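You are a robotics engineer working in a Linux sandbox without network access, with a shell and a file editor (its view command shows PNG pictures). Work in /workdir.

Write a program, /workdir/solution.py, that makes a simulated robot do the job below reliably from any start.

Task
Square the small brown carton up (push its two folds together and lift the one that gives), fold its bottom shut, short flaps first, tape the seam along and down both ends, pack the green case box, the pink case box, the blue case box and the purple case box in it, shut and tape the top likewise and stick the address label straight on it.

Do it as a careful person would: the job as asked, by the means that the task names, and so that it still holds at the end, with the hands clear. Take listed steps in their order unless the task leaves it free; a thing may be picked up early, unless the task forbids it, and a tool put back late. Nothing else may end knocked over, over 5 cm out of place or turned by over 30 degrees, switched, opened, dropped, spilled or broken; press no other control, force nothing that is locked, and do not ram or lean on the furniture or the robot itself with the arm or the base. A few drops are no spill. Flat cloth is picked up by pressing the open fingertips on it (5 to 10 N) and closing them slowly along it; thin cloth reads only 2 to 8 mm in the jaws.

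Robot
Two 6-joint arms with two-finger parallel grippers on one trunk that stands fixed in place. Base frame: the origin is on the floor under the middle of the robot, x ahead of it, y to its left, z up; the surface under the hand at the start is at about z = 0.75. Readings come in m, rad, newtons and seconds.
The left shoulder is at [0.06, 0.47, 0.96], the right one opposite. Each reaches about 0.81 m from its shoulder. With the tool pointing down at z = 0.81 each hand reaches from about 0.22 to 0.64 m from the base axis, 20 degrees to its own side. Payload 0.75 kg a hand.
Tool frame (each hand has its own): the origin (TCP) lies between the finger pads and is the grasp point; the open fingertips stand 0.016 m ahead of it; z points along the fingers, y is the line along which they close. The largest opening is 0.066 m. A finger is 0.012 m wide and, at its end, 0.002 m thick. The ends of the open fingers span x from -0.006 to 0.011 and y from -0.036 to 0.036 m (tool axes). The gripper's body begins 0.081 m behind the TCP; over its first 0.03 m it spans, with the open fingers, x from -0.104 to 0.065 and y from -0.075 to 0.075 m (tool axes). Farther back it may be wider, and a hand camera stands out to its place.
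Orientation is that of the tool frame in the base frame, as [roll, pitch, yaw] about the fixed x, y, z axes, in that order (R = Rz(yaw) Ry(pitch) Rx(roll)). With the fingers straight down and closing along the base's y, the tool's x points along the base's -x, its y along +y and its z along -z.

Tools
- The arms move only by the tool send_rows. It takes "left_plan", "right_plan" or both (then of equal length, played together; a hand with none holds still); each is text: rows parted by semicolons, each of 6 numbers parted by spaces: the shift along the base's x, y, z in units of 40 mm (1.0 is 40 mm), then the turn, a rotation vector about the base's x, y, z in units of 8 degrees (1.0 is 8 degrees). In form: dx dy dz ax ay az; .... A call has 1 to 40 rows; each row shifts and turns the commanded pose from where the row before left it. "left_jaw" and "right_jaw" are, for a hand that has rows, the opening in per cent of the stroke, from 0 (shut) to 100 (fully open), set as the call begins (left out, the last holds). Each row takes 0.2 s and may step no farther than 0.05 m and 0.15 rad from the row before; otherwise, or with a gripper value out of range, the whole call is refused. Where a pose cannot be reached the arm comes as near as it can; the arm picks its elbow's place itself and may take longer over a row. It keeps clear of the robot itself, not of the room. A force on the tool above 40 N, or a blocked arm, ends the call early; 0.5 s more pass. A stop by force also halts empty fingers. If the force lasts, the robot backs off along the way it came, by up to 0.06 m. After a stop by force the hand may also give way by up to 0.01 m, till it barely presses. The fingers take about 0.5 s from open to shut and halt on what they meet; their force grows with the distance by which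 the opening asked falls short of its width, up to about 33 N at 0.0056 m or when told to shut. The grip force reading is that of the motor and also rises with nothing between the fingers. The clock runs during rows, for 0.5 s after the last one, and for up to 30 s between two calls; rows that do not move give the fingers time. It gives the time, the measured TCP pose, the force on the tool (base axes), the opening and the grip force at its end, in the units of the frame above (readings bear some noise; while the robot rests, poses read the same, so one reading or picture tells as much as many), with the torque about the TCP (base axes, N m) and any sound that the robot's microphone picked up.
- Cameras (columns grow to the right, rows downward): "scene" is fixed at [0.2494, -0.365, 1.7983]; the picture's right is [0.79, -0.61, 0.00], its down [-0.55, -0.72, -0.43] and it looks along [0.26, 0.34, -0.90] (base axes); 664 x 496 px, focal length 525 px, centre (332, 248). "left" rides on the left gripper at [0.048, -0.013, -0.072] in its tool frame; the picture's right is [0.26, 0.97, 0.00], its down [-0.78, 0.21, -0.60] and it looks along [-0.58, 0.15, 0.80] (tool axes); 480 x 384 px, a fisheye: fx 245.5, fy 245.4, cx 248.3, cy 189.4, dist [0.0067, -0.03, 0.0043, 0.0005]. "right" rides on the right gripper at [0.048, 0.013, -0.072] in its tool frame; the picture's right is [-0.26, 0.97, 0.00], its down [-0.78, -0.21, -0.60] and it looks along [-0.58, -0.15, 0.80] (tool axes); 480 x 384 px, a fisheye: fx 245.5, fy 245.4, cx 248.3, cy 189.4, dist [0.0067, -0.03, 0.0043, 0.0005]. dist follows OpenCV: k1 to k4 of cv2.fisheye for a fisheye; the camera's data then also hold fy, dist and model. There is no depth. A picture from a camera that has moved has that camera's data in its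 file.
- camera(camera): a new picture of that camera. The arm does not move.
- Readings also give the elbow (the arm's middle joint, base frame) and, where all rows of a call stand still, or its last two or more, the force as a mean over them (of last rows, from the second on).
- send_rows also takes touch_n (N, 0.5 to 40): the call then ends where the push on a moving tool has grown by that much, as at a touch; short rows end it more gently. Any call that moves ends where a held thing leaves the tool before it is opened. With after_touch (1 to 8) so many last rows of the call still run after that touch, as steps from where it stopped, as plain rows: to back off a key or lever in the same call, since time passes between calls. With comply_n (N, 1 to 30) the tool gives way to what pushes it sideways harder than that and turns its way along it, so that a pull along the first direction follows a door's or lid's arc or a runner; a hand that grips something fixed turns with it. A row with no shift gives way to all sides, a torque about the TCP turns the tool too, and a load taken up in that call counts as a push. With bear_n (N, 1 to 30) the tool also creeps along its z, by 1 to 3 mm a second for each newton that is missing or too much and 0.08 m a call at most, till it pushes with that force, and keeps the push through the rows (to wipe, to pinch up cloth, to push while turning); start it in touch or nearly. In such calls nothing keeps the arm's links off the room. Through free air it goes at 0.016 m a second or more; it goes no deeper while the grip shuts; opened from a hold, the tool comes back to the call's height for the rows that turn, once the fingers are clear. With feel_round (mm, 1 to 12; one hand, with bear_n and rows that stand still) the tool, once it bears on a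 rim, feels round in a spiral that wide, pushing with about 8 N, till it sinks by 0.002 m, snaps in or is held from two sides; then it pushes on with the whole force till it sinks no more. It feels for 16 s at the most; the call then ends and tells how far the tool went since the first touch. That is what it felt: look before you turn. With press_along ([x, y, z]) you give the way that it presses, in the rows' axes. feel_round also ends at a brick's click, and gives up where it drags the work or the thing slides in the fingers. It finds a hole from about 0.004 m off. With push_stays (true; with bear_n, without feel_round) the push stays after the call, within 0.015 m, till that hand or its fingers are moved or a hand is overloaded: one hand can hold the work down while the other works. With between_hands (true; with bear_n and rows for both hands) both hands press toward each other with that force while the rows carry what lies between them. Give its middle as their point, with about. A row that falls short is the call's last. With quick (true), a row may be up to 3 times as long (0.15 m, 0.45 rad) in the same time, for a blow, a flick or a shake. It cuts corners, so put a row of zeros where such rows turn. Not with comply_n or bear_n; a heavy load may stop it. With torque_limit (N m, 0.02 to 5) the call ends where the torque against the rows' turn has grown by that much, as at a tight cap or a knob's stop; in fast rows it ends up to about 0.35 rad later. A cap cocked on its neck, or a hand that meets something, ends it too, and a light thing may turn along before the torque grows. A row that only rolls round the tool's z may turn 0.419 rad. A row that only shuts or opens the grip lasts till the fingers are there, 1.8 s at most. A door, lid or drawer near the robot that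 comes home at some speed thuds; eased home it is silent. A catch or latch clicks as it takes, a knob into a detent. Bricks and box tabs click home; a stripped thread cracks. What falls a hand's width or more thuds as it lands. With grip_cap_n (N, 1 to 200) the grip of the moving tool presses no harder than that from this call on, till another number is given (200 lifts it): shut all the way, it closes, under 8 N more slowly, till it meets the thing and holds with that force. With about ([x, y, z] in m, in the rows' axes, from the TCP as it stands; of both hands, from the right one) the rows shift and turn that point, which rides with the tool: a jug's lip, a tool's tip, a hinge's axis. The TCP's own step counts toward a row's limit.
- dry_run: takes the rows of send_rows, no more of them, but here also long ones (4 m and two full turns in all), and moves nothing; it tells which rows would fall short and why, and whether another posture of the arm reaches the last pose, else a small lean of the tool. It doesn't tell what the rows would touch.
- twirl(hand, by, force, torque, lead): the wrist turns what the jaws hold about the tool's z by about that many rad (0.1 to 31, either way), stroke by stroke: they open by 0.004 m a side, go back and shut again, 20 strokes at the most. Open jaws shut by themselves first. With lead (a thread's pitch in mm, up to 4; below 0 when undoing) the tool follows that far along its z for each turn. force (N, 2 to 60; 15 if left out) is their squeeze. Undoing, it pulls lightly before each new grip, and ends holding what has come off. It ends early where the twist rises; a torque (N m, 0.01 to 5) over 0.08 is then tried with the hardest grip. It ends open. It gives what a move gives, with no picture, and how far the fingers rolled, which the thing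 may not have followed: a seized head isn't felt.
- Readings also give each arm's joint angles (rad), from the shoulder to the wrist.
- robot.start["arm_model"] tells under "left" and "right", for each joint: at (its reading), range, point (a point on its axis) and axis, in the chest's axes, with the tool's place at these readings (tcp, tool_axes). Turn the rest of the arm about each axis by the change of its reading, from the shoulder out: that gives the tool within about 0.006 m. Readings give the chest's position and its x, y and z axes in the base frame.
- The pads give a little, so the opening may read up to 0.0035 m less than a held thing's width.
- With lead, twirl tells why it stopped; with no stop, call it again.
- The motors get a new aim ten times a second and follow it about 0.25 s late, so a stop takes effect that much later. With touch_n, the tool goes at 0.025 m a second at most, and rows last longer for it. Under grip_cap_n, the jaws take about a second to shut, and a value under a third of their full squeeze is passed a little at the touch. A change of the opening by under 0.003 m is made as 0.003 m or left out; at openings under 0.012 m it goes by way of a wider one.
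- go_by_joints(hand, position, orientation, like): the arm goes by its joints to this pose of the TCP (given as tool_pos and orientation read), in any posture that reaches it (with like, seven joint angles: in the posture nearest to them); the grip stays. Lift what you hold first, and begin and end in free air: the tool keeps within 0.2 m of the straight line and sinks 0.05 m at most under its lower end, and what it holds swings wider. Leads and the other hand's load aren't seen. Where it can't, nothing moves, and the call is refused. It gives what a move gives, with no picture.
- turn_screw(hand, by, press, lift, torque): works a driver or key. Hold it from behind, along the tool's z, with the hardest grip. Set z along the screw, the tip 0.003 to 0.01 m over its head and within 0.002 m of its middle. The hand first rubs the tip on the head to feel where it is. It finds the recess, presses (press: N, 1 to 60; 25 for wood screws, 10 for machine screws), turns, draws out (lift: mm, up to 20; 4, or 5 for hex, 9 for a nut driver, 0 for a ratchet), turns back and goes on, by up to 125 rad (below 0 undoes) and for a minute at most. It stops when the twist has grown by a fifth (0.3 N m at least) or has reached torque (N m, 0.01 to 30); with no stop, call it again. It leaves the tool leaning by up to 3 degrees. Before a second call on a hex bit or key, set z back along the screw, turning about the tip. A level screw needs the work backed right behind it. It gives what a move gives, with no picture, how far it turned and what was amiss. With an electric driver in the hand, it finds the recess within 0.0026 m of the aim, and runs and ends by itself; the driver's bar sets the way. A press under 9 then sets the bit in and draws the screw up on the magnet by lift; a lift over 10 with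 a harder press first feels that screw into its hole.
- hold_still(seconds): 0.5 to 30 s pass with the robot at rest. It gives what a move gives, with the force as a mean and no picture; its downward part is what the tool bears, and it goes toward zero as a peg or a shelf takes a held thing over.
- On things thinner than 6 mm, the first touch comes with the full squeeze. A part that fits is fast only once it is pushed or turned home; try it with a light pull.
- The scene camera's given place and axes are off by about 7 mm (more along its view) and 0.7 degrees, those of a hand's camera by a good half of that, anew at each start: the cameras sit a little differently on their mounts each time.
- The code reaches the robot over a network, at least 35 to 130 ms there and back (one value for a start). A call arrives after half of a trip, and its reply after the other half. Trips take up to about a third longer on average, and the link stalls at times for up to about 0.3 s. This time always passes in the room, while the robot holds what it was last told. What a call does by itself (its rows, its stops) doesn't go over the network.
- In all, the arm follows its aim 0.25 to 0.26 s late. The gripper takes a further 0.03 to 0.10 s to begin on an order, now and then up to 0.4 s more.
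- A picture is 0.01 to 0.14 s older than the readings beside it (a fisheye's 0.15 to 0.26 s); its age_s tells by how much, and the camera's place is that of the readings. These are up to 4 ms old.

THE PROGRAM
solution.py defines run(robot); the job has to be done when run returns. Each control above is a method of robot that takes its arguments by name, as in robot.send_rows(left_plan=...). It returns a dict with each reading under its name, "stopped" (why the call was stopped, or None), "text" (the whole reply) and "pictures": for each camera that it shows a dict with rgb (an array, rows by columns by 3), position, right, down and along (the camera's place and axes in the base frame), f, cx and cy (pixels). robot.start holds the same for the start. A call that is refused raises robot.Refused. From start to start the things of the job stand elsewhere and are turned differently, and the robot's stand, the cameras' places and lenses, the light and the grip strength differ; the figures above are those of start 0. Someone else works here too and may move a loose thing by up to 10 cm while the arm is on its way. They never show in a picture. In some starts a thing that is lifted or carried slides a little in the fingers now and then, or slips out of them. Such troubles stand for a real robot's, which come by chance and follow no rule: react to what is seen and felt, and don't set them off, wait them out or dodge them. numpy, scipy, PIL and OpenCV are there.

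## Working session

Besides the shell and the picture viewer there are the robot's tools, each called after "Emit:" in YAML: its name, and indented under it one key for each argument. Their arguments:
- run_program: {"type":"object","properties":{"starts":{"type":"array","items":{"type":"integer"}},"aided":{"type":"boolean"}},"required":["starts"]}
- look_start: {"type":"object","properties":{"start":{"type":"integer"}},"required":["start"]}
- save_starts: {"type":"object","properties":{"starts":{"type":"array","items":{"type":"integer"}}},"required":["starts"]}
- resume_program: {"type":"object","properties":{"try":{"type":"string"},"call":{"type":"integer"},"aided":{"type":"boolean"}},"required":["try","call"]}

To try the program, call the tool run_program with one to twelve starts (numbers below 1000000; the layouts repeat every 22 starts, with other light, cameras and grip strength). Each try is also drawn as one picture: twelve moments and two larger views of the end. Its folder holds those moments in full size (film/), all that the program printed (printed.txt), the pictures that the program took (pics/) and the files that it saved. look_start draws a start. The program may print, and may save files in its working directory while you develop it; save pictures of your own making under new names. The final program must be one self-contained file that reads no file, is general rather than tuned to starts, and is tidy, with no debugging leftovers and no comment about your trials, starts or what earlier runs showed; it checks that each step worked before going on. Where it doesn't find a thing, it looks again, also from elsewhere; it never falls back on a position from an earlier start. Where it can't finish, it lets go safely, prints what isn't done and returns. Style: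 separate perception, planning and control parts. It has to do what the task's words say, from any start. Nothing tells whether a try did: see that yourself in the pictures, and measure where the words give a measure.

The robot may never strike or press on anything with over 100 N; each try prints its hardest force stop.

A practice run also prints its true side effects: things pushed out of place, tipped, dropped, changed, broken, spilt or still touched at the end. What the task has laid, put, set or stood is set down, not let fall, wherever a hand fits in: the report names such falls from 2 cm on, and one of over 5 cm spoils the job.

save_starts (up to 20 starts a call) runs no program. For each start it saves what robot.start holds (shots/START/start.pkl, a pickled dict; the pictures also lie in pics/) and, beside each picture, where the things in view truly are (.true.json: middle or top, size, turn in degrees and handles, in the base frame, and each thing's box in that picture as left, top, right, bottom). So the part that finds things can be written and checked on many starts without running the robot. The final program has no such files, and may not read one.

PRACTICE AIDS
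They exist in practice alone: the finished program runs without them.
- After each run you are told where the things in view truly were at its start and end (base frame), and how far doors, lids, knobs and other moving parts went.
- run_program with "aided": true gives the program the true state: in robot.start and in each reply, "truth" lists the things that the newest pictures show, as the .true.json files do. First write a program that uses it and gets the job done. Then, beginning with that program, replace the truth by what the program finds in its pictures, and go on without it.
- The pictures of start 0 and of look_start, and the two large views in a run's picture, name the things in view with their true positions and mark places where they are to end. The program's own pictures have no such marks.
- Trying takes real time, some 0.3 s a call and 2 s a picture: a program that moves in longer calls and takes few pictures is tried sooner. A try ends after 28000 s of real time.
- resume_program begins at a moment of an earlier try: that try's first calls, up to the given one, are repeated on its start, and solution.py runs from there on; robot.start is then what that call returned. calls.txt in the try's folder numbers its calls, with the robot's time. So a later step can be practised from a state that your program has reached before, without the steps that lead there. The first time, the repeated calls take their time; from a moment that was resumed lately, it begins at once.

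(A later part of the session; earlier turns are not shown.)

```bash
cd /workdir && cat final/e_control.py final/f_looking.py
```

```text
# ======================================================================================
# Control: soft joints with sag and friction, and the cameras
# ======================================================================================

ROW_TIME = 0.2
STIFFNESS = np.array([170, 200, 350, 70, 300, 20.0])
SAG = np.array([0, 3.9, 1.5, 15, 7, 0]) * 1e-3
PLAY = np.array([2.2, 10, 6.8, 2.2, 4, 2.2]) * 1e-3
PLAY_UNDER_LOAD = np.array([0, 1.25, 0, 0, 0, 0]) * 1e-3
MOST_TRIM = np.array([0.01] * 3 + [0.07] * 3)


class Halt(Trouble):
    """The robot ended a move early."""


class Arm:
    """One arm: its true joint angles as wanted and as read, and the pose that the robot aims at."""

    def __init__(self, hand, world):
        self.hand, self.world = hand, world
        self.reading = self.goal = self.aim = self.anchor = None
        self.push, self.side, self.trim = np.zeros(3), np.ones(6), np.zeros(6)
        self.opening = self.gap = WIDE
        self.load = None

    @property
    def joints(self):
        return self.reading + self.world.offsets(self.hand)

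    @property
    def pose(self):
        return fk(self.hand, self.joints)

    @property
    def wanted(self):
        return fk(self.hand, self.goal)

    def balls(self, opening=None):
        balls = hand_balls(self.hand, self.gap if opening is None else opening)
        return balls if self.load is None else np.vstack([balls, placed_balls(self.load.balls, self.load.pose)])

    def rest_here(self):
        """After a stop the robot aims at the pose that it reads."""
        self.goal = self.anchor = self.joints
        self.aim, self.push, self.trim = fk(self.hand, self.reading), np.zeros(3), np.zeros(6)

    def aim_for(self, q, push):
        """The pose to command so that the arm gets to q and pushes with that force there."""
        (at, axes), points, joint_axes = chain(self.hand, q)

        def torque(place, force):
            return (np.cross(joint_axes, place - points) * force).sum(1)

        elbow, wrist = points[2:4]
        weight = (torque(0.3 * points[1] + 0.7 * elbow, -7.8 * Z) * (np.arange(6) < 2)
                  + torque((elbow + wrist) / 2, -7.4 * Z) * (np.arange(6) < 3)
                  + torque(wrist + axes @ [-0.008, 0, 0.085], -7.4 * Z))
        if self.load is None:
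            target = q + torque(at + axes[:, 2] * TIP, push) / STIFFNESS
        else:
            target = q + (torque(at + axes @ self.load.pose[0], push)
                          + torque(at + axes @ self.load.middle, self.load.weight * Z)) / STIFFNESS
        moved = (target - self.anchor) * self.side
        self.side = np.where(moved < -0.0015, -self.side, self.side)
        self.anchor = np.where((moved > 0) | (moved < -0.0015), target, self.anchor)
        lead = self.side * (PLAY + PLAY_UNDER_LOAD * np.abs(weight)) - SAG * weight
        at, axes = fk(self.hand, target + lead - self.world.offsets(self.hand))
        return at + self.trim[:3], turn(self.trim[3:]) @ axes

    def leg(self, step, speed, spin):
        """For a step, given as joint angles or as (place, axes[, push]): its count of rows, and its points."""
        start, pose, pushed = self.goal, self.wanted, self.push
        straight = isinstance(step, tuple)
        end = step[:2] if straight else fk(self.hand, step)
        push = np.array(step[2], float) if straight and len(step) > 2 else np.zeros(3)
        far, angle = norm(end[0] - pose[0]), norm(rotvec(end[1] @ pose[1].T))
        if not straight:
            change = np.abs(step - start)
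            far, angle = max(far, change[:3].max() * 0.4), max(angle, change.max())

        def point(share):
            q = nearest(self.hand, between(pose, end, share), self.goal) if straight else start + (step - start) * share
            if q is None or np.abs(q - self.goal).max() > 1.0:
                raise Trouble(f'the {self.hand} arm cannot follow its way')
            self.goal, self.push = q, pushed + (push - pushed) * share
            return self.aim_for(q, self.push)

        time = max(far / speed, math.degrees(angle) / spin, norm(push - pushed) / 25)
        return max(1, math.ceil(time / ROW_TIME - 1e-6)), point


class Load:
    """A held thing: its pose in the tool's frame, the balls that wrap it, and its weight."""

    def __init__(self, name, pose, balls, weight):
        self.name, self.pose, self.balls, self.weight = name, pose, balls, weight

    @property
    def middle(self):
        return self.pose[0] + self.pose[1] @ self.balls[:, :3].mean(0)


class Body:
    """Both arms and the cameras."""

    def __init__(self, robot, world):
        self.robot, self.world = robot, world
        self.arms = {hand: Arm(hand, world) for hand in HANDS}
        self.heard, self.adrift = '', set(HANDS)
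        self._read(robot.start)
        for arm in self.arms.values():
            arm.rest_here()

    def _read(self, reply):
        for hand, arm in self.arms.items():
            arm.reading = np.delete(np.array(reply[f'{hand}_joint angles'], float), 2)
            arm.gap = reply[f'{hand}_finger_gap']
        self.heard += str(reply.get('heard') or '')

    def _send(self, aims, openings, options):
        """Sends each hand through its list of commanded poses. Card that merely brushes past both fingers
        makes the robot stop as for a lost load; the move then goes on from there."""
        arms, last = [self.arms[hand] for hand in aims], [self.arms[hand].aim for hand in aims]
        rows = []
        for k, poses in enumerate(zip(*aims.values())):
            steps = np.array([np.r_[(p - q) / 0.04, rotvec(R @ S.T) / math.radians(8)] for (p, R), (q, S) in zip(poses, last)])
            parts = math.ceil(max(np.linalg.norm(steps.reshape(-1, 3), axis=1).max() / 1.04, 1e-3))
            rows, last = rows + [(k, steps / parts)] * parts, poses
        for hand, opening in openings.items():
            self.arms[hand].opening = opening
            options = {**options, f'{hand}_jaw': min(100.0, 100 * opening / WIDE)}
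        for first in range(0, len(rows), 40):
            plans = {f'{hand}_plan': '; '.join(' '.join(f'{v:.5f}' for v in steps[i]) for _, steps in rows[first:first + 40])
                     for i, hand in enumerate(aims)}
            reply = self.robot.send_rows(**plans, **options)
            self._read(reply)
            if not reply['stopped']:
                continue
            self.adrift.update(aims)
            brushed = re.search(r'row (\d+) \((left|right) hand\): the held thing left', reply['stopped'])
            if not brushed or self.arms[brushed[2]].load is not None:
                for arm in arms:
                    arm.rest_here()
                raise Halt(reply['stopped'])
            for arm in arms:
                arm.aim = fk(arm.hand, arm.reading)
            k = rows[min(first + int(brushed[1]), len(rows)) - 1][0]
            return self._send({hand: poses[k:] for hand, poses in aims.items()}, openings, options)
        for arm, pose in zip(arms, last):
            arm.aim = pose

    def move(self, speed=0.06, spin=30, jaws=None, rest=0, grip=None, **ways):
        """Takes the hands through their steps together. `jaws` are openings; `rest` is a time at the end."""
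        ways = {hand: way if isinstance(way, list) else [way] for hand, way in ways.items()}
        arms = [self.arms[hand] for hand in HANDS if hand in ways or hand in (jaws or {})]
        before = [(arm.goal, arm.push, arm.side, arm.anchor) for arm in arms]
        aims = {arm.hand: [] for arm in arms}
        try:
            for k in range(max(map(len, ways.values()), default=0)):
                legs = {hand: self.arms[hand].leg(way[k], speed, spin) for hand, way in ways.items() if k < len(way)}
                count = max(rows for rows, _ in legs.values())
                for arm, share in itertools.product(arms, np.arange(1, count + 1) / count):
                    aims[arm.hand].append(legs[arm.hand][1](share) if arm.hand in legs else (aims[arm.hand] or [arm.aim])[-1])
        except Trouble:
            for arm, state in zip(arms, before):
                arm.goal, arm.push, arm.side, arm.anchor = state
            raise
        for arm in arms:
            aims[arm.hand] += (aims[arm.hand] or [arm.aim])[-1:] * max(round(rest / ROW_TIME), not ways)
        self._send(aims, jaws or {}, {} if grip is None else {'grip_cap_n': grip})

    def settle(self, *hands, within=0.0015, tries=3):
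        """In free air: takes out what the hands are still off their wanted poses."""
        for _ in range(tries):
            aims = {}
            for arm in (self.arms[hand] for hand in hands):
                (at, axes), (want_at, want_axes) = arm.pose, arm.wanted
                if norm(tip_of(arm.pose) - tip_of(arm.wanted)) > within or norm(rotvec(axes @ want_axes.T)) > 0.015:
                    short = arm.goal - arm.joints
                    arm.side = np.where(np.abs(short) > 0.003, np.sign(short), arm.side)
                    arm.trim = np.clip(arm.trim + 0.8 * np.r_[want_at - at, rotvec(want_axes @ axes.T)], -MOST_TRIM, MOST_TRIM)
                    aims[arm.hand] = [arm.aim_for(arm.goal, arm.push)]
            if not aims:
                return
            self._send(aims, {}, {})

    def room(self, hand, without=(), opening=None):
        """The room as the hand finds it now, but for the named things or the other arm."""
        arm, other = self.arms[hand], self.arms[OTHER[hand]]
        shapes = [self.world.shape(name) for name in self.world.things if name not in without]
        other_arm = None if other.hand in without else arm_balls(other.hand, other.joints, other.balls())
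        return Room(hand, arm.balls(opening), shapes, other_arm, None if arm.load is None else arm.load.pose[1][:, 2])

    def _by_joints(self, hand, q):
        """Has the robot itself take the arm to q by its joints, after which its aim is known. Tells whether it did."""
        arm = self.arms[hand]
        place, axes = arm.aim_for(q, np.zeros(3))
        try:
            reply = self.robot.go_by_joints(hand=hand, position=place.tolist(), like=np.insert(q, 2, 0).tolist(),
                                            orientation=Rotation.from_matrix(axes).as_euler('xyz').tolist())
        except self.robot.Refused:
            return False
        self._read(reply)
        if reply['stopped']:
            arm.rest_here()
            raise Halt(reply['stopped'])
        arm.goal, arm.aim, arm.push = q, (place, axes), np.zeros(3)
        self.adrift.discard(hand)
        return True

    def travel(self, hand, goal, opening=None, speed=0.16, spin=36):
        """Takes a hand through free air to those joint angles. Rows cannot lead the wrist through its straight
        position, so that part of the way is gone by the joints."""
        arm, jaws = self.arms[hand], None if opening is None else {hand: opening}
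        for _ in range(3):
            room = self.room(hand, opening=max(arm.gap, opening or 0))
            way, arm.trim = [arm.goal, *free_way(room, arm.goal, goal)], np.zeros(6)
            if hand in self.adrift and room.clearance(arm.joints) > 0.03:
                self._by_joints(hand, arm.goal)
            steps = []
            for a, b in zip(way, way[1:]):
                if a[4] * b[4] < 0:
                    before, after = (a + (b - a) * np.clip((a[4] - side * np.sign(a[4])) / (a[4] - b[4]), 0, 1) for side in (0.3, -0.3))
                    self.move(speed, spin, jaws, **{hand: steps + [before]})
                    self._by_joints(hand, after)
                    steps = []
                steps.append(b)
            self.move(speed, spin, jaws, **{hand: steps})
            off = arm.joints - goal
            if abs(goal[4]) < 0.3:
                off[[3, 5]] = off[3] + off[5]
            if np.abs(off).max() < 0.25:
                return
            arm.goal = arm.anchor = arm.joints
        raise Trouble(f'the {hand} arm did not get where it was sent')

    def approach(self, hand, make, options, opening=None, least=0.004, **room):
        """Chooses among the options and goes to the first pose of the best. Gives that option's arguments."""
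        arguments, q, _ = choose(self.room(hand, opening=opening, **room), make, options, self.arms[hand].goal, least)
        self.travel(hand, q, opening)
        return arguments

    def wait(self, seconds):
        self._read(self.robot.hold_still(seconds=seconds))

    def view(self, camera):
        picture = self.robot.camera(camera=camera)['pictures'][camera]
        return self.world.view(camera, picture, self.arms[camera].reading if camera in HANDS else None)


# ======================================================================================
# Looking about
# ======================================================================================

PARKED = {'left': np.array([-0.05, -0.6, 1.8, 0, 1.7, 0]), 'right': np.array([-0.3, -0.6, 1.8, 0, 1.7, 0])}
# Views over the table: x and y of the spot looked at, then the camera's distance, bearing, elevation and roll.
ROUND = {'left': [(0.46, 0.22, 0.40, 150, 70, 0), (0.60, 0.10, 0.42, 160, 48, 25), (0.42, -0.04, 0.40, 95, 48, -30),
                  (0.42, 0.14, 0.36, 70, 66, -35), (0.46, 0.06, 0.38, 175, 58, 45)],
         'right': [(0.50, -0.48, 0.42, 180, 68, 0), (0.60, -0.16, 0.42, 200, 48, -25), (0.42, -0.04, 0.40, 265, 48, 30),
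                   (0.44, -0.24, 0.36, 290, 66, 35), (0.48, -0.40, 0.38, 160, 58, -45)]}
LYING_DOUBT = np.array([0.004, 0.004, 0, 3, 0, 0])


class Scout:
    """Takes the pictures that keep the estimate up to date. `lying` names the things that lie on the table."""

    def __init__(self, body):
        self.body, self.world, self.lying, self.view = body, body.world, set(BUILD), None
        self.surveyed = False

    def look(self, camera, sought=None):
        """Takes in a picture, looks in it for things that aren't where they were, and gives the verdicts."""
        self.view = self.body.view(camera)
        verdict = self.world.learn(self.view)
        lost = [name for name in sorted(self.lying)
                if name not in self.world or (verdict[name] is False and (camera == 'scene' or name == sought))]
        if (camera == 'scene' or any(verdict.values())) and sum(self.world.find(self.view, name) for name in lost):
            verdict = self.world.learn(self.view)
        return verdict

    def park(self, *hands):
        for hand in hands:
            if np.abs(self.body.arms[hand].goal - PARKED[hand]).max() > 0.01:
                self.body.travel(hand, PARKED[hand])

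    def look_from(self, hand, x, y, distance, bearing, elevation, roll, height=TABLE, sought=None):
        def make(more, steeper):
            return [looking(hand, np.array([x, y, height]), distance + more, bearing, elevation + steeper, roll)]

        options = [(10 * more + 0.02 * abs(steeper), more, steeper) for more in (0, 0.04, 0.09) for steeper in (0, -10, 10)]
        try:
            self.body.approach(hand, make, options, WIDE, least=0.03)
        except NoRoom:
            return {}
        self.body.move(rest=0.4, jaws={hand: WIDE})
        return self.look(hand, sought)

    def survey(self):
        """Finds all things, and learns from them how the cameras and the joints are off."""
        self.park(*HANDS)
        self.look('scene')
        for _ in range(2):
            for hand in HANDS:
                for spot in ROUND[hand]:
                    self.look_from(hand, *spot)
                self.park(hand)
            self.look('scene')
            missing = [name for name in BUILD if name not in self.world]
            if not missing and max(self.world.unsure(hand) for hand in HANDS) < 1.0:
                break
        if missing:
            raise Trouble('not found: ' + ', '.join(missing))
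        self.surveyed = True

    def sees(self, name, doubt, *cameras):
        """Doubts a thing's numbers anew and tells whether any of the cameras finds it there."""
        self.world.expect(name, self.world[name], doubt)
        return any([self.look(camera, name).get(name) for camera in cameras])

    def locate(self, name, doubt=LYING_DOUBT):
        """Makes sure where a thing is: from above, then with free hands out of the way, then with their cameras."""
        if self.sees(name, doubt, 'scene'):
            return
        free = [hand for hand in HANDS if self.body.arms[hand].load is None]
        self.park(*free)
        if self.sees(name, 2.5 * np.array(doubt), 'scene'):
            return
        self.search(name)

    def search(self, name):
        """Has the free hands' cameras look all over the table for a thing."""
        for hand in [hand for hand in HANDS if self.body.arms[hand].load is None]:
            seen = any(self.look_from(hand, *spot, sought=name).get(name) for spot in ROUND[hand])
            self.park(hand)
            if seen and self.look('scene').get(name) is not False:
                return
        raise Trouble(f'the {name} is not to be seen')

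    def examine(self, doubt):
        """Finds the carton from above, and then has each free hand look at it from its own side."""
        self.locate('carton', np.maximum(doubt, carton_doubt(place=0.025, yaw=6)))
        for hand in HANDS:
            if self.body.arms[hand].load is None:
                x, y, height = Carton(self.world['carton']).middle
                self.look_from(hand, x, y, 0.34, 118 * SIDE[hand], 38, 0, height + 0.03)


    def take_stock(self):
        """After trouble: finds the things on the table again, and measures the carton anew."""
        self.park(*[hand for hand in HANDS if self.body.arms[hand].load is None])
        if not self.surveyed:
            return
        self.look('scene')
        for name in sorted(self.lying - set(self.world.things)):
            self.search(name)
        flat = Carton(self.world['carton']).shear < -45
        self.examine(carton_doubt(place=0.012, yaw=4, shear=5, upper=8 * (not flat)))
```

```bash
cd /workdir && cat final/g_boxes.py
```

```text
# ======================================================================================
# The steps: moving the boxes
# ======================================================================================

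BOX_GRIP, BOX_WEIGHT = 12, 0.8
GAP_UNDER_BOX = 0.008
PACKING_TILT = 19
FLAT_THICKNESS = 0.008


def box_grip(lean, flip, skew=0):
    """The tool's pose in a box's frame: the jaws close on its long sides, a little above its middle."""
    return with_tip((0, 0, 0.002), rx(skew) @ ry(lean) @ frame(-Z, flip * Y))


def backed(pose, back, up=0.0):
    return shifted(pose, Z * up - pose[1][:, 2] * back)


def corners(shape):
    p = shape.panels
    return np.concatenate([p[:, 0] + a * p[:, 1] + b * p[:, 2] for a in (0, 0.25, 0.5, 0.75, 1) for b in (0, 0.5, 1)])


def lying_box(x, y, yaw):
    return np.array([x, y, TABLE + BOX[2] / 2, yaw, 0, 0])


class Skill:
    """What the steps have in common."""

    def __init__(self, body, scout):
        self.body, self.scout, self.world, self.arms = body, scout, body.world, body.arms

    @property
    def carton(self):
        return Carton(self.world['carton'])

    @property
    def doubt(self):
        """How far the standing carton's numbers may be off."""
        upper = self.carton.upper
        return carton_doubt(place=0.008, yaw=3, shear=4 if upper.max() < 45 else 1.5, upper=2 * (upper.min() < 85))

    def refine(self, doubt, *cameras):
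        """With the hands near it: makes sure that the carton is still there, and takes up its place more closely."""
        before = self.carton
        if not self.scout.sees('carton', doubt, *cameras) or norm(self.carton.middle - before.middle) > 0.014:
            raise Trouble('the carton is not where it was')

    def confirm(self):
        """Makes sure, as far as the arms let it be seen from above, that the carton has not been moved."""
        trial = copy.deepcopy(self.world)
        trial.expect('carton', trial['carton'], carton_doubt(place=0.006, yaw=2))
        if trial.learn(self.body.view('scene'))['carton'] is False or norm(trial['carton'][:2] - self.carton.middle[:2]) > 0.009:
            raise Trouble('the carton is not where it was')

    def holding(self, hand, pose):
        """The tool's pose at which the held thing has that pose."""
        return compose(pose, inverse(self.arms[hand].load.pose))

    def _check_grip(self, hand):
        arm = self.arms[hand]
        if arm.gap < 0.015:
            name, arm.load = arm.load.name, None
            self.scout.lying.add(name)
            raise Trouble(f'the {name} has slipped out of the fingers')

    def check_load(self, hand):
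        """Makes sure that the hand still holds its load, and takes up how that lies in the fingers."""
        self._check_grip(hand)
        arm = self.arms[hand]
        load = arm.load
        self.body.move(**{hand: []}, rest=0.4)
        pose = fit_held(self.body.view(hand), load.name, compose(arm.pose, load.pose), inverse(load.pose)[0],
                        [0.005, 0.001, 0.005, 2.5, 7, 2.5], [Y * swing for swing in (0, -7, 7)])
        if pose is not None:
            load.pose = compose(inverse(arm.pose), pose)

    def back_off(self, hand):
        """Ends any push, lets go of what is no load, and draws the hand back by the clearest of a few ways."""
        body, arm = self.body, self.arms[hand]
        if np.abs(arm.joints - PARKED[hand]).max() < 0.2:
            return
        if arm.load is not None and arm.load.name != 'label' and arm.gap < 0.015:
            self.scout.lying.add(arm.load.name)
            arm.load = None
        arm.goal, arm.trim = arm.joints, np.zeros(6)
        body.move(0.03, **{hand: arm.goal}, jaws={hand: max(arm.opening, min(arm.gap + 0.014, WIDE))} if arm.load is None else {}, rest=0.4)
        room, here = body.room(hand), arm.wanted
        ways = [nearest(hand, backed(here, back, up), arm.goal) for back, up in ((0.05, 0.01), (0.04, 0.03), (0.02, 0.05), (0, 0.06))]
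        ways = [q for q in ways if q is not None and np.abs(q - arm.goal).max() < 0.8]
        if ways:
            body.move(0.03, **{hand: max(ways, key=lambda q: room.clearance(q) + room.clearance((q + arm.goal) / 2))})

    def drag(self, hand, name, spot, goal, force):
        """Presses two open fingertips on a spot of a thing's top and slides it to the goal (x, y, yaw)."""
        now = self.world[name]
        middle, swing = np.r_[now[:2], 0], goal[2] - now[3]

        def make(bearing, pitch, roll, push=0):
            axes = pointing(rz(bearing) @ X, pitch, roll)
            path = [with_tip(middle + share * np.r_[goal[:2] - now[:2], 0] + rz(share * swing) @ (spot - middle),
                             rz(share * swing) @ axes) for share in (0, 0.5, 1)]
            way = np.r_[unit(goal[:2] - now[:2]) * 0.3, -1]
            on = [(*shifted(pose, Z * 0.004), push * (way if k else -Z)) for k, pose in enumerate(path)]
            return [shifted(path[0], Z * 0.04), shifted(path[0], Z * 0.012), *on, shifted(path[-1], Z * 0.04)]

        across = [now[3] + 90 + side + k for side in (0, 180) for k in (0, -15, 15)] if name in COLOURS else range(-90, 91, 15)
        options = [(0.01 * abs(pitch - 65), bearing, pitch, roll) for bearing in across for pitch in (80, 65, 50, 40)
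                   for roll in (0, 180)]
        arguments = self.body.approach(hand, make, options, 0.05, without=[name])
        poses = make(*arguments, force)
        self.body.move(**{hand: poses[1]})
        self.body.settle(hand)
        self.body.move(0.03, **{hand: poses[2]}, rest=0.4)
        self.body.move(0.04, 15, **{hand: poses[3:5]}, rest=0.4)
        self.body.move(0.04, **{hand: [(*self.arms[hand].pose, -0.5 * force * Z), shifted(self.arms[hand].pose, Z * 0.05)]})
        now[[0, 1, 3]] = goal
        return now


class Boxes(Skill):
    """Picks boxes up and sets them down."""

    packed = ()

    def _to_box(self, colour, lean, flip, skew):
        grip = compose(rigid_pose(self.world[colour]), box_grip(lean, flip, skew))
        return [backed(grip, 0.03, 0.025), backed(grip, 0.005, 0.022), grip, shifted(grip, Z * 0.06)]

    @staticmethod
    def grips(leans=(0, -15, 15, -30, 30, -45, 45, -55, 55)):
        return [(abs(lean) / 90 + abs(skew) / 15, lean, flip, skew) for lean in leans for flip in (1, -1) for skew in (0, -9, 9)]

    @staticmethod
    def _to_place(held, numbers):
        down = compose(rigid_pose(numbers), inverse(held))
        return [shifted(down, Z * 0.06), shifted(down, Z * GAP_UNDER_BOX)]

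    def _grips_to(self, hand, colour, places):
        """The grips by which the hand can take the box up and also set it down at one of the places."""
        room = self.body.room(hand, [colour, OTHER[hand]], WIDE)

        def cost_of(make, options, least):
            try:
                return choose(room, make, options, PARKED[hand], least)[2]
            except NoRoom:
                return np.inf

        @functools.cache
        def setting_down(lean, flip):
            return cost_of(functools.partial(self._to_place, inverse(box_grip(lean, flip))), places, 0.005)

        grips = [(cost + setting_down(*grip[:2]), *grip) for cost, *grip in self.grips()
                 if cost_of(functools.partial(self._to_box, colour), [(0, *grip)], 0.002) < np.inf]
        return [grip for grip in grips if grip[0] < np.inf]

    def pick(self, hand, colour, grips):
        """Takes the box up by one of those grips; tells whether it lay there and is held now."""
        body, arm = self.body, self.arms[hand]
        before = self.world[colour]
        grip = body.approach(hand, functools.partial(self._to_box, colour), grips, WIDE, 0.002, without=[colour])
        body.settle(hand, within=0.003, tries=1)
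        if not self.scout.sees(colour, LYING_DOUBT, hand, 'scene'):
            self.scout.locate(colour)
            return False
        if norm(self.world[colour][:2] - before[:2]) > 0.015 or abs(wrap(self.world[colour][3] - before[3])) > 10:
            return False
        poses = self._to_box(colour, *grip)
        body.move(**{hand: poses[1]})
        body.settle(hand)
        body.move(0.04, **{hand: poses[2]})
        body.settle(hand, within=0.003, tries=1)
        body.move(jaws={hand: 0}, grip=BOX_GRIP, rest=1.2)
        if not 0.049 < arm.gap < 0.058:
            body.move(jaws={hand: WIDE}, rest=0.6)
            body.move(**{hand: poses[3]})
            return False
        held = compose(inverse(arm.pose), rigid_pose(self.world[colour]))
        arm.load = Load(colour, (held[0] * [1, 0, 1], box_grip(*grip[:2])[1].T), BOX_BALLS, BOX_WEIGHT)
        self.world.forget(colour)
        self.scout.lying.discard(colour)
        body.move(**{hand: poses[3]})
        return True

    def put(self, hand, places):
        """Sets the held box on the table at the best of the places, each a cost and the box's numbers."""
        body, arm = self.body, self.arms[hand]
        make = functools.partial(self._to_place, arm.load.pose)
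        (numbers,), q, _ = choose(body.room(hand, opening=WIDE), make, places, arm.goal, 0.002)
        body.travel(hand, q)
        above, near = make(numbers)
        body.move(**{hand: near})
        body.settle(hand, within=0.003, tries=1)
        body.move(0.03, **{hand: shifted(near, -Z * (GAP_UNDER_BOX + 0.002))})
        body.move(jaws={hand: WIDE}, rest=0.6)
        self.world.expect(arm.load.name, numbers, LYING_DOUBT)
        self.scout.lying.add(arm.load.name)
        arm.load = None
        body.move(**{hand: above})

    def _places(self, hand, colour):
        """Free places for a box: aside for the left hand, and between the hands for the right one.
        The flat carton serves as a place, too."""
        if hand == 'left':
            spots = [(4 * abs(x - 0.4) + 3 * y, x, y) for x in (0.33, 0.40, 0.47, 0.54) for y in (0.44, 0.50, 0.56, 0.62)]
        else:
            spots = [(6 * abs(y - 0.02), x, y) for x in (0.34, 0.38, 0.42) for y in np.arange(-0.04, 0.13, 0.03)]
        others = [name for name in self.world.things if name not in (colour, 'carton')]
        shape, card, places = Shape.joined([self.world.shape(name) for name in others]), self.world.shape('carton'), []
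        for (cost, x, y), swing in itertools.product(spots, (0, -15, 15) if hand == 'left' else range(-90, 90, 15)):
            box = lying_box(x, y, heading([x, y, 0] - shoulder('left')) + swing)
            points = corners(BUILD[colour](box))
            to_card = card.distance(points[points[:, 2] < TABLE + 0.001] + Z * FLAT_THICKNESS)
            if (shape.distance(points).min() > 0.018 and all(norm(self.world[name][:2] - [x, y]) > 0.115 for name in others)
                    and (to_card.min() > 0.018 or to_card.max() < 0.006)):
                box[2] += FLAT_THICKNESS * (to_card.max() < 0.006)
                places += [(cost + abs(swing) / 60, box + [0, 0, 0, half, 0, 0]) for half in (0, 180)]
        return places

    def _draw_near(self, colour):
        """Slides a box that no hand can grip toward a shoulder, as far as there is room."""
        now = self.world[colour]
        others = Shape.joined([self.world.shape(name) for name in self.world.things if name != colour])
        tried = []
        for hand in HANDS:
            away = np.r_[now[:2], 0] - shoulder(hand) * [1, 1, 0]
            for bearing, swing in itertools.product(range(-60, 61, 20), (0, -20, 20)):
                for length in np.arange(0.02, 0.17, 0.02):
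                    goal = lying_box(*(now[:3] - rz(bearing) @ unit(away) * length)[:2], now[3] + swing * min(1, length / 0.06))
                    if others.distance(corners(BUILD[colour](goal))).min() < 0.012:
                        break
                    line = goal[:3] - shoulder(hand)
                    reach = math.hypot(*line[:2]) - 0.13 * abs(cos(goal[3] - heading(line))) ** 3
                    tried.append((max(reach, 0.53) + 0.1 * length + 0.5 * norm(away), hand, goal[[0, 1, 3]]))
        for _, hand, goal in sorted(tried, key=lambda t: t[0])[:12]:
            self.scout.park(OTHER[hand])
            try:
                self.world.expect(colour, self.drag(hand, colour, now[:3] + Z * BOX[2] / 2, goal, 4), 3 * LYING_DOUBT)
            except NoRoom:
                continue
            self.scout.park(hand)
            return self.scout.locate(colour, 3 * LYING_DOUBT)
        raise Trouble(f'the {colour} box cannot be reached')

    def in_way(self, depth=1.0):
        """The boxes on the table, less far ahead than `depth`, that don't lie aside yet."""
        lying = [colour for colour in COLOURS if colour in self.world]
        return sorted((c for c in lying if self.world[c][0] < depth and self.world[c][1] < 0.39), key=lambda c: -self.world[c][1])

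    def clear_away(self, depth=1.0):
        """Moves those boxes to the left, out of the way."""
        for _ in range(16):
            if not self.in_way(depth):
                return
            for hand, colour in itertools.product(HANDS, self.in_way(depth)):
                places = self._places(hand, colour)
                grips = self._grips_to(hand, colour, places)
                if grips:
                    self.scout.park(OTHER[hand])
                    if self.pick(hand, colour, grips):
                        self.put(hand, places)
                        self.scout.look('scene')
                    break
            else:
                self._draw_near(self.in_way(depth)[0])
        raise Trouble('the boxes could not be cleared away')

    def set_down_held(self):
        for hand, arm in self.arms.items():
            if arm.load is not None and arm.load.name in COLOURS:
                self.put(hand, self._places(hand, arm.load.name))

    def _into_slot(self, slot, held, half):
        """The way down into a corner of the carton. The box is tilted so that the hand stays between the flaps."""
        carton, poses = self.carton, []
        height = TABLE + 2 * CARD + (BOX[1] * sin(PACKING_TILT) + BOX[2] * cos(PACKING_TILT)) / 2
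        for along, near, up, tilt in ((0.04, 0.02, 0.20, 0.3), (0.058, 0.032, 0.125, 1), (0.058, 0.030, 0.075, 1),
                                      (0.058, 0.028, 0.04, 1), (0.058, 0.032, GAP_UNDER_BOX, 1)):
            middle = np.r_[carton.at(along * slot[0], near * slot[1], 0)[:2], height + up]
            axes = rz(carton.yaw + 90) @ rx(PACKING_TILT * tilt * slot[1]) @ rz(half)
            poses.append(compose((middle, axes), inverse(held)))
        return poses

    def pack(self, colour):
        """Sets a box into the next corner of the open carton."""
        body, arm, ways = self.body, self.arms['left'], [(0, 0), (0, 180)]
        slot = ((-1, -1), (-1, 1), (1, -1), (1, 1))[len(self.packed)]

        def fitting(lean):
            make = functools.partial(self._into_slot, slot, inverse(box_grip(lean, 1)))
            try:
                return choose(Room('left', hand_balls('left', 0.062), [self.carton.shape]), make, ways, PARKED['left'], 0, 0.008)[2]
            except NoRoom:
                return np.inf

        costs = {lean: fitting(lean) + abs(lean) / 60 for lean in range(-30, 31, 6)}
        grips = [(cost, lean * flip, flip, 0) for lean, cost in costs.items() if cost < np.inf for flip in (1, -1)]
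        if not grips:
            raise NoRoom('the left hand finds no way into the carton')
        if not any(self.pick('left', colour, grips) for _ in range(4)):
            raise Trouble(f'the {colour} box was not gripped')
        self.scout.locate('carton', STANDING_DOUBT * carton_doubt(place=1, yaw=1))
        room = body.room('left', COLOURS, 0.056)
        (half,), q, _ = choose(room, functools.partial(self._into_slot, slot, arm.load.pose), ways, arm.goal, -0.003, 0.008)
        body.travel('left', q)
        self.check_load('left')
        self.confirm()
        poses = self._into_slot(slot, arm.load.pose, half)
        body.move(left=poses[:2])
        body.settle('left')
        body.move(0.04, left=poses[2:])
        body.settle('left', within=0.003, tries=1)
        body.move(0.02, left=shifted(poses[-1], -Z * (GAP_UNDER_BOX + 0.001)))
        self._check_grip('left')
        body.move(jaws={'left': 0.064}, rest=0.8)
        arm.load, self.packed = None, (*self.packed, colour)
        body.move(0.05, left=poses[::-1])
```

```bash
cd /workdir && cat final/h_erecting.py final/i_folding.py
```

```text
# ======================================================================================
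# The steps: squaring the carton up, standing it on end, sliding it and turning it over
# ======================================================================================

FOLDING_STATION = (0.415, -0.10, 0.0)
PACKING_STATION = (0.405, 0.05, 0.0)
TAPING_STATION = (0.435, -0.16, 55.0)
CORNER_JAWS = 0.040
FLAT_DOUBT = carton_doubt(place=0.004, yaw=1.5)
TUBE_DOUBT = carton_doubt(place=0.012, yaw=4, shear=6, upper=2, lower=2)
STANDING_DOUBT = carton_doubt(place=0.012, yaw=4, shear=3, upper=2, lower=2)


class Erecting(Skill):
    """Brings the carton into shape and into place."""

    def room_for(self, cartons):
        """How near the other things come to the carton in any of those states."""
        others = Shape.joined([self.world.shape(name) for name in self.scout.lying - {'carton'}])
        return min(others.distance(corners(carton.shape)).min() for carton in cartons)

    @staticmethod
    def opened(flat, angle, shift=0.0):
        """The lying carton with its end walls at that angle to the table, the wall under it shifted along."""
        slide = flat.along * (HALF_WIDTH * (-sin(flat.shear) - cos(angle)) + shift)
        return flat.but(place=(flat.middle + slide)[:2], shear=angle - 90)

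    def _shift(self, flat):
        """How far the carton is slid along as it opens, for the right hand to reach over it."""
        return min(0.0, -0.14 - self.opened(flat, 90).middle[1])

    def _squaring_cost(self, flat):
        states = [flat] + [self.opened(flat, angle, self._shift(flat)) for angle in (60, 90, 135)]
        right_tip = flat.middle - flat.along * 0.23
        gun = self.world.shape('gun').distance(right_tip[None] + Z * 0.02)[0]
        return (max(0, 1 - self.room_for(states) / 0.025) * 4 + max(0, 1 - gun / 0.05) * 4 + abs(flat.yaw) / 12
                + abs(flat.middle[0] - 0.42) / 0.04 + max(0, abs(flat.middle[1] + 0.19) - 0.04) / 0.04)

    def better_place(self):
        """The flat carton where both hands reach it and it has room to open, unless it lies about as well now."""
        flat = self.carton
        goals = [flat.but(place=(x, y), yaw=0) for x in (0.385, 0.40, 0.42) for y in np.arange(-0.28, -0.05, 0.03)]
        goal = min(goals, key=lambda g: self._squaring_cost(g) + 3 * norm(g.middle - flat.middle))
        return goal if self._squaring_cost(flat) > self._squaring_cost(goal) + 0.8 else None

    def place_flat(self):
        self.scout.park('left')
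        self.scout.locate('carton', FLAT_DOUBT)
        flat, goal = self.carton, self.better_place()
        if goal:
            spot = np.r_[(flat.middle - flat.along * 0.02)[:2], TABLE + 2 * CARD]
            self.world.expect('carton', self.drag('right', 'carton', spot, np.r_[goal.middle[:2], 0], 9), FLAT_DOUBT)
            self.scout.park('right')
            self.scout.locate('carton', FLAT_DOUBT * 4)

    def square(self):
        """The left fingers stop the fold that lies on the table while the right ones push the other fold toward
        it and lift it. The walls are then bent well past upright, so that they spring back to square."""
        body, flat = self.body, self.carton
        shift, along = self._shift(flat), flat.along

        def foot(offset):
            return np.r_[self.opened(self.carton, 90).middle[:2], TABLE] + along * offset

        def stop(lean, moved=0.0, height=0.0):
            axes = frame(-flat.up * 0.18 - along * sin(lean) - Z * cos(lean), -flat.up)
            return with_tip(foot(HALF_LENGTH + 0.006 + moved + felt['left']) + Z * height, axes)

        def lifter(angle, lean, moved=0.0, height=0.0, contact=0.011):
            fold = foot(moved + felt['right'] - HALF_LENGTH - 0.17 * cos(angle)) + Z * (0.005 + 0.17 * sin(angle) + height)
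            axes = frame(along * sin(lean) - Z * cos(lean) - flat.up * np.interp(angle, (25, 90), (0, 0.25)), flat.up)
            return fold - axes @ [-0.006 - 0.287 * contact, 0, TIP - contact], axes

        def both(angle, force, lean=5, share=0.0, stop_lean=24, stop_press=10.0, press=0.0, height=0.0):
            left = (*stop(stop_lean, shift * share, 0.003 * (share > 0)), -along * force - Z * stop_press)
            return left, (*lifter(angle, lean, shift * share, height), along * force - Z * press)

        def go(*steps, speed=0.05):
            body.move(speed, 25, left=[left for left, _ in steps], right=[right for _, right in steps])

        def outside(height):
            return {'left': stop(24, 0.008, height), 'right': lifter(2, 5, -0.008, height)}

        felt = dict.fromkeys(HANDS, 0.0)
        for hand in HANDS:
            body.approach(hand, lambda: [outside(0.05)[hand], outside(0.015)[hand]], [(0,)], 0)
        self.refine(FLAT_DOUBT, 'left', 'right', 'scene')
        body.move(**outside(0.012))
        body.settle(*HANDS)
        body.move(0.02, **{hand: (*pose, -2 * Z) for hand, pose in outside(0).items()})
        go(both(2, 7, stop_press=2, press=2), speed=0.02)
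        felt = {hand: (arm.pose[0] - arm.wanted[0]) @ along for hand, arm in self.arms.items()}
        go(both(2, 12, press=1), both(5, 16), both(9, 18), both(14, 20), both(20, 20), both(27, 14), speed=0.035)
        go(both(38, 9, stop_press=4))
        if (self.arms['right'].pose[0] - self.arms['right'].wanted[0]) @ along > 0.006:
            raise Trouble('the fold did not give')
        go(both(45, 7, 0, 0.45, stop_press=0), both(55, 6, -8, 1, 30, 0), both(65, 5, -18, 1, 36, 0, 2),
           both(74, 4, -25, 1, 44, 0, 4), both(80, 3, -30, 1, 50, 0, 6, -0.002), both(88, 3, -32, 1, 50, 0, 10, -0.004))
        away = stop(50, shift + 0.03, 0.015)
        body.move(left=[away, shifted(away, along * 0.09 + Z * 0.05)])
        over = [(*lifter(angle, -32, shift, -0.004), along * 3 - Z * 10) for angle in (97, 105, 113, 120, 128, 137)]
        body.move(0.04, right=over, rest=7)
        back = ((130, -30, 0), (118, -30, 0), (105, -28, 0), (95, -20, 0.002), (84, -10, 0.01))
        body.move(0.025, right=[lifter(angle, lean, shift, height) for angle, lean, height in back])
        body.move(right=shifted(self.arms['right'].wanted, -along * 0.04 + Z * 0.05))
        self.world.expect('carton', self.opened(self.carton, 90, shift).numbers, TUBE_DOUBT)
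        self.scout.park(*HANDS)
        self.scout.locate('carton', TUBE_DOUBT)

    def stand_up(self):
        """Pinches the topmost bottom flap, lifts the carton by it and swings it upright about its far lower edge."""
        body, tube, arm = self.body, self.carton, self.arms['right']
        goal = self.station(tube.but(roll=0, shear=0), FOLDING_STATION)
        foot = goal.at(0, HALF_WIDTH + 0.002, -LONG_RIM - FLAP)
        to_pinch = np.array([0.174, 0, 0.105 + LONG_RIM + FLAP])

        def make(yaw, flip, last_bend):
            def hand(place, carton_yaw, roll, bend):
                return place, rz(carton_yaw) @ ry(roll + bend) @ rx(yaw) @ frame(-Z, flip * X)

            start = self.carton.at(0, -0.087, 0.105)
            hanging = foot + rz(goal.yaw) @ ry(-38) @ to_pinch + Z * 0.012
            poses = [hand(start + (hanging - start) * [share, share, min(1, 1.2 * share)], tube.yaw + (goal.yaw - tube.yaw) * share,
                          52 * share - 90, 12 * (1 - share)) for share in np.linspace(0, 1, 5)]
            poses += [hand(foot + rz(goal.yaw) @ ry(38 * share - 38) @ (to_pinch - X * 0.05 * sin(last_bend * share)) - Z * 0.002,
                           goal.yaw, 38 * share - 38, -last_bend * share) for share in np.linspace(0, 1, 5)]
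            return [backed(poses[0], 0.075), *poses, backed(poses[-1], 0.065)]

        options = [(abs(yaw - 25) / 40 + bend / 15, yaw, flip, bend) for yaw in (15, 25, 35, 45) for flip in (1, -1) for bend in (0, 8, 16)]
        arguments = body.approach('right', make, options, 0.046, without=['carton'])
        self.refine(TUBE_DOUBT / 3, 'right', 'scene')
        poses = make(*arguments)
        body.move(right=poses[:2])
        body.settle('right')
        body.move(jaws={'right': 0}, grip=10, rest=1.4)
        body.move(0.06, 17, right=poses[2:-1], rest=0.4)
        body.move(jaws={'right': 0.05}, rest=0.6)
        body.move(right=poses[-1], grip=200)
        self.world.expect('carton', goal.numbers, STANDING_DOUBT)
        self.scout.park('right')
        self.scout.locate('carton', STANDING_DOUBT)

    def station(self, carton, wish):
        """The carton at that station (x, y, yaw), or as near to it as other things allow."""
        tried = [carton.but(place=(wish[0] + dx, wish[1] + dy), yaw=wish[2]) for dx in (0, -0.015) for dy in (0, -0.02, -0.04, 0.02, 0.04)]
        return min(tried, key=lambda c: max(0, 0.03 - self.room_for([c])) * 4 + norm(c.middle[:2] - wish[:2]))

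    def stands_at(self, wish):
        now, goal = self.carton, self.station(self.carton, wish)
        return norm(goal.middle - now.middle) < 0.014 and abs(goal.yaw - now.yaw) < 5

    def slide(self, wish):
        """Takes the standing carton between both hands and slides it to the station."""
        self.scout.examine(self.doubt)
        if not self.stands_at(wish):
            self._slide(self.station(self.carton, wish))
            self.scout.examine(self.doubt)

    def _carry(self, goal, stages, holds, options, opening):
        """Both hands take the carton through the stages: each a share of the way to the goal, a lift, a gap between
        fingers and card, and a squeeze. `holds(hand, carton, gap, *option)` gives a hand's pose and way of pushing."""
        body, chosen = self.body, {}

        def states(start):
            turned = np.r_[np.ones(5), np.zeros(9)] * (goal.numbers - start.numbers)
            return [Carton(start.numbers + turned * share).but(lift=lift) for share, lift, _, _ in stages]

        def way(hand, cartons, *option):
            held = [holds(hand, carton, gap, *option) for carton, (_, _, gap, _) in zip(cartons, stages)]
            return [(*pose, push * force) for (pose, push), (*_, force) in zip(held, stages)]

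        cartons = states(self.carton)
        for hand in HANDS:
            make = functools.partial(way, hand, cartons)
            fit = clear_options(hand, make, options(hand), [carton.shape for carton in cartons], opening, 0.002, 0.02)
            chosen[hand] = body.approach(hand, make, fit, opening, without=['carton', OTHER[hand]])
        self.confirm()
        body.settle(*HANDS)
        ways = {hand: way(hand, states(self.carton), *chosen[hand]) for hand in HANDS}
        body.move(0.03, **{hand: poses[1] for hand, poses in ways.items()}, rest=0.4)
        body.move(0.04, 18, **{hand: poses[2:-2] for hand, poses in ways.items()})
        body.move(0.02, **{hand: poses[-2:] for hand, poses in ways.items()})
        goal = goal if goal.roll == 0 else goal.but(roll=0, shear=-goal.shear, upper=goal.lower[[0, 3, 2, 1]], lower=90)
        self.world.expect('carton', goal.numbers, self.world.doubt('carton'))
        self.scout.park(*HANDS)

    @staticmethod
    def _clasp(hand, carton, gap, roll, pitch):
        """Both open fingertips on an end wall. They grip card only if they stand nearly square on it."""
        out = carton.along * SIDE[hand]
        axes = rz(carton.yaw) @ ry(carton.roll) @ pointing(-Y * SIDE[hand], pitch * cos(carton.roll), roll)
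        to_open_end = 0.022 * (1 if carton.upper.sum() < carton.lower.sum() else -1)
        return with_tip(carton.at(SIDE[hand] * (HALF_LENGTH + CARD + gap), 0, to_open_end), axes), -out

    @staticmethod
    def _corner(hand, carton, gap, bearing, follow, pitch, roll):
        """The half-open jaws astride an upright corner: the left far one or the right near one."""
        normals = SIDE[hand] * np.array([carton.along, -carton.near])
        corner = carton.at(0, 0, 0.025 * (carton.lower.min() > 45)) + np.array([HALF_LENGTH + CARD, HALF_WIDTH + CARD]) @ normals
        axes = pointing(rz(bearing + follow * carton.yaw) @ Y * -SIDE[hand], pitch, roll)
        for normal in normals:
            outer = np.sign(axes[:, 1] @ normal) * CORNER_JAWS / 2
            corner = corner + normal * (gap - min(axes @ [x, outer, 0] @ normal for x in (-0.006, 0.011)))
        return with_tip(corner, axes), level(carton.middle - corner)

    def _slide(self, goal):
        """A carton that is turned far is beyond a clasp and is taken by its corners, if flaps keep it square."""
        now = self.carton
        stages = [(0, 0, 0.018, 0), *[(share, 0, 0, 7) for share in (0, 0.25, 0.5, 0.75, 1, 1)], (1, 0, 0.018, 0)]
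        loose = max(now.upper.max(), now.lower.max()) < 45
        if loose or max(abs(now.yaw), abs(goal.yaw)) < 20:
            try:
                return self._carry(goal, stages, self._clasp, lambda hand: [(0, roll, 7) for roll in (0, 30, -30)], WIDE)
            except NoRoom:
                if loose:
                    raise

        def options(hand):
            for option in itertools.product(range(-50, 11, 10), (1, 0.7), (25, 35, 45, 55), (0, 20, 40, 60)):
                across = [self._corner(hand, carton, 0, *option)[0][1][:, 1] @ carton.out[:2].T for carton in (now, goal)]
                skew = max(abs(heading(v * np.sign(v[0])) - 45) for v in across)
                if skew < 24:
                    yield (skew / 20 + abs(option[3]) / 80 + (option[2] > 45) / 2, *option)

        self._carry(goal, stages, self._corner, options, CORNER_JAWS)

    def turn_over(self):
        """Clasps the end walls between both hands' open fingertips, lifts the carton and rolls it half round."""
        self.scout.examine(self.doubt)
        goal = self.station(self.carton, PACKING_STATION).but(roll=180)
        rolls = np.arange(0, 181, 15)
        high = math.hypot(LONG_RIM + FLAP, HALF_WIDTH + CARD) + 0.015
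        lifts = [high + TABLE - self.carton.but(roll=roll).middle[2] for roll in rolls]
        stages = [(0, 0, 0.02, 0), (0, 0, 0, 9), *[(roll / 180, lift, 0, 9) for roll, lift in zip(rolls, lifts)],
                  (1, 0.008, 0, 9), (1, -0.002, 0, 9), (1, -0.002, 0.02, 0)]
        options = [(abs(pitch) / 10, roll, pitch) for roll in range(-180, 180, 30) for pitch in (0, 6)]
        self._carry(goal, stages, self._clasp, lambda hand: options, WIDE)
        self.scout.locate('carton', self.doubt)

# ======================================================================================
# The steps: folding the flaps
# ======================================================================================

END_FLAP = {'left': LEFT, 'right': RIGHT}
FOLDED_DOUBT = carton_doubt(place=0.008, yaw=3, shear=2, upper=2)
SET_SHARE = 0.6
SETTING_TIME = 12


class Folding(Skill):
    """Creased card springs back, and the light carton slides from any push that nothing balances. So the flaps
    are bent in pairs or with the carton pressed down, and held until the creases have set."""

    def _inspect(self, expected, **more):
        """Takes the hands off and measures how the carton has come out."""
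        self.world.expect('carton', expected.numbers, FOLDED_DOUBT)
        self.scout.park(*HANDS)
        self.scout.examine(FOLDED_DOUBT + carton_doubt(**more))

    def short_flaps(self, deepest):
        """Bends both short flaps far in at once, so that they come to rest nearly level."""
        body = self.body
        self.scout.examine(STANDING_DOUBT / 2)

        def push(hand, angle, gap=0.0, force=3.5):
            tip, normal = self.carton.on_flap(END_FLAP[hand], angle, 0.062, 0.0035 + gap)
            way = -level(self.carton.out[END_FLAP[hand]])
            return (*with_tip(tip, pointing(way, np.interp(angle, (0, 90, 140), (40, 48, 61)))), -normal * force * (gap == 0))

        def both(*steps, speed=0.05, rest=0.0):
            body.move(speed, rest=rest, **{hand: [push(hand, *step) for step in steps] for hand in HANDS})

        first = self.carton.upper[[LEFT, RIGHT]].min()
        for hand in HANDS:
            body.approach(hand, lambda: [push(hand, first, 0.022), push(hand, deepest)], [(0,)], 0, without=['carton'])
        self.confirm()
        both((first, 0.012))
        body.settle(*HANDS)
        if first < 30:
            both((first, 0, 0), (15,), (30,), (45,), (60,), (45, 0, 1), (28, 0, 0), (45,))
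        both(*[(angle,) for angle in np.linspace(max(first, 60), deepest, 6)], rest=0.4)
        body.wait(SETTING_TIME)
        both((deepest - 15, 0, 2), (100, 0, 1), (80, 0, 0), (60, 0.02), (40, 0.04))
        self._inspect(self.carton.but(short=SET_SHARE * deepest, shear=0), short=6)
        if self.carton.upper[[LEFT, RIGHT]].min() < SET_SHARE * deepest - 14:
            raise Trouble('the short flaps did not stay down')

    def _fork(self, inset, height, roll, opening=WIDE, force=0.0):
        """The left hand astride the near flap's end: one fingertip is over the short flap, the other outside."""
        carton = self.carton
        tip = carton.at(HALF_LENGTH - inset, HALF_WIDTH - 0.042 - roll * 4e-5, LONG_RIM + height)
        return (*with_tip(tip, pointing(-carton.along, 30, -roll), opening / 2 + 0.001), -Z * force)

    def _thumb(self, height, force=0.0, inset=0.028):
        """The right fingertips over the short flap at their end."""
        carton = self.carton
        return (*with_tip(carton.at(inset - HALF_LENGTH, -0.025, LONG_RIM + height), pointing(carton.along, 34)), -Z * force)

    def bend_near_flap(self):
        """Both hands press the short flaps down while the left one rolls the near flap in over them."""
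        body, fork, thumb = self.body, self._fork, self._thumb
        rolls = (35, 48, 60, 75, 90, 102)
        body.approach('right', lambda: [thumb(0.05), thumb(-0.008)], [(0,)], 0, without=['carton'])
        body.approach('left', lambda: [fork(-0.02, 0.06, 15), fork(0.028, 0, 25), *[fork(0.028, 0, roll) for roll in rolls],
                                       fork(-0.045, 0.02, 75)], [(0,)], WIDE, without=['carton'])
        self.confirm()
        body.move(left=[fork(-0.01, 0.05, 15), fork(0.022, 0.035, 15)], right=[thumb(0.04), thumb(0.035)])
        body.settle(*HANDS)
        body.move(0.04, left=[fork(0.028, 0.006, 20), fork(0.028, -0.004, 25, force=15)], right=[thumb(0.006), thumb(-0.007, 12)])
        body.move(0.05, 20, left=[fork(0.028, -0.004, roll, force=15) for roll in rolls])
        for opening in (0.057, 0.048, 0.040):
            body.move(jaws={'left': opening}, left=fork(0.028, -0.004, rolls[-1], opening, 15), grip=200, rest=0.4)
        body.wait(8)
        body.move(right=thumb(-0.007, 16), left=fork(0.028, -0.002, 98, 0.040, 2))
        body.move(jaws={'left': WIDE}, left=fork(0.028, 0.005, 90), rest=0.4)
        body.move(left=[fork(0, 0.008, 82), fork(-0.045, 0.02, 75)])
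        body.move(0.04, right=[thumb(-0.002), thumb(0.03, 0, 0.01), thumb(0.05, 0, -0.03)])
        self._inspect(self.carton.but(upper=[87, 39, 87, self.carton.upper[FAR]]), upper=[0, 6, 0, 0])
        if self.carton.upper[NEAR] < 26:
            raise Trouble('the near flap did not bend')

    def long_flaps(self):
        """The left hand shuts the near flap while the right one stops the carton by the far flap. Then the left
        hand presses the carton down while the right one shuts the far flap."""
        body, before, flaps = self.body, self.carton, {'left': NEAR, 'right': FAR}

        def way(hand, steps, yaw, pitch, roll):
            """Each step: the angles of the near and the far flap, the gap to them, and the pushes on them."""
            poses, carton = [], self.carton
            for near, far, gap, *forces in steps:
                angle, force = (near, forces[0]) if hand == 'left' else (far, forces[1])
                tip, normal = carton.on_flap(flaps[hand], max(angle, carton.upper[flaps[hand]]), 0.055, 0.002 + gap)
                axes = pointing(rz(yaw) @ carton.along * -SIDE[hand], pitch, roll)
                balance = carton.near * forces[1] * cos(far) * (hand == 'left' and near == 90)
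                poses.append((*with_tip(tip + carton.along * 0.006 * SIDE[hand], axes), -normal * force - balance))
            return poses

        def both(*steps):
            body.move(0.04, **{hand: way(hand, steps, *chosen[hand]) for hand in HANDS})

        options = {'left': [(0, yaw, pitch, roll) for yaw in (30, 45) for pitch in (42, 50) for roll in (70, -70)],
                   'right': [(abs(yaw - 10) / 30 + abs(pitch - 42) / 30, yaw, pitch, roll)
                             for yaw in (0, 10, 20) for pitch in (35, 42, 50) for roll in (0, 25)]}
        passed = [(*step, 0, 0) for step in ((0, 0, 0.035), (0, 0, 0), (90, 0, 0), (90, 25, 0), (90, 50, 0), (90, 90, 0), (50, 50, 0.02))]
        shapes = [before.but(long=np.maximum(step[:2], before.upper[[NEAR, FAR]])).shape for step in passed]
        chosen = {}
        for hand in HANDS:
            make = functools.partial(way, hand, passed)
            fit = clear_options(hand, make, options[hand], shapes, 0, 0.006, 0.06)
            chosen[hand] = body.approach(hand, make, fit, 0, without=['carton'])
        self.confirm()
        both((0, 0, 0.018, 0, 0))
        body.settle(*HANDS)
        both((0, 0, 0, 0, 0), *[(angle, 2, 0, angle / 20, 1.5) for angle in range(50, 91, 10)], (90, 2, 0, 14, 1.5))
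        both(*[(90, angle, 0, 14, 5.5) for angle in range(10, 91, 10)], (90, 90, 0, 8, 8))
        body.wait(SETTING_TIME)
        both(*[(angle, angle, gap, force, force)
               for angle, gap, force in ((90, 0, 5), (78, 0, 3), (66, 0, 1.5), (54, 0.002, 0), (48, 0.025, 0))])
        self._inspect(self.carton.but(short=88, long=SET_SHARE * 90), long=3)
        if self.carton.upper[[NEAR, FAR]].min() < 44:
            raise Trouble('the long flaps did not stay down')
```

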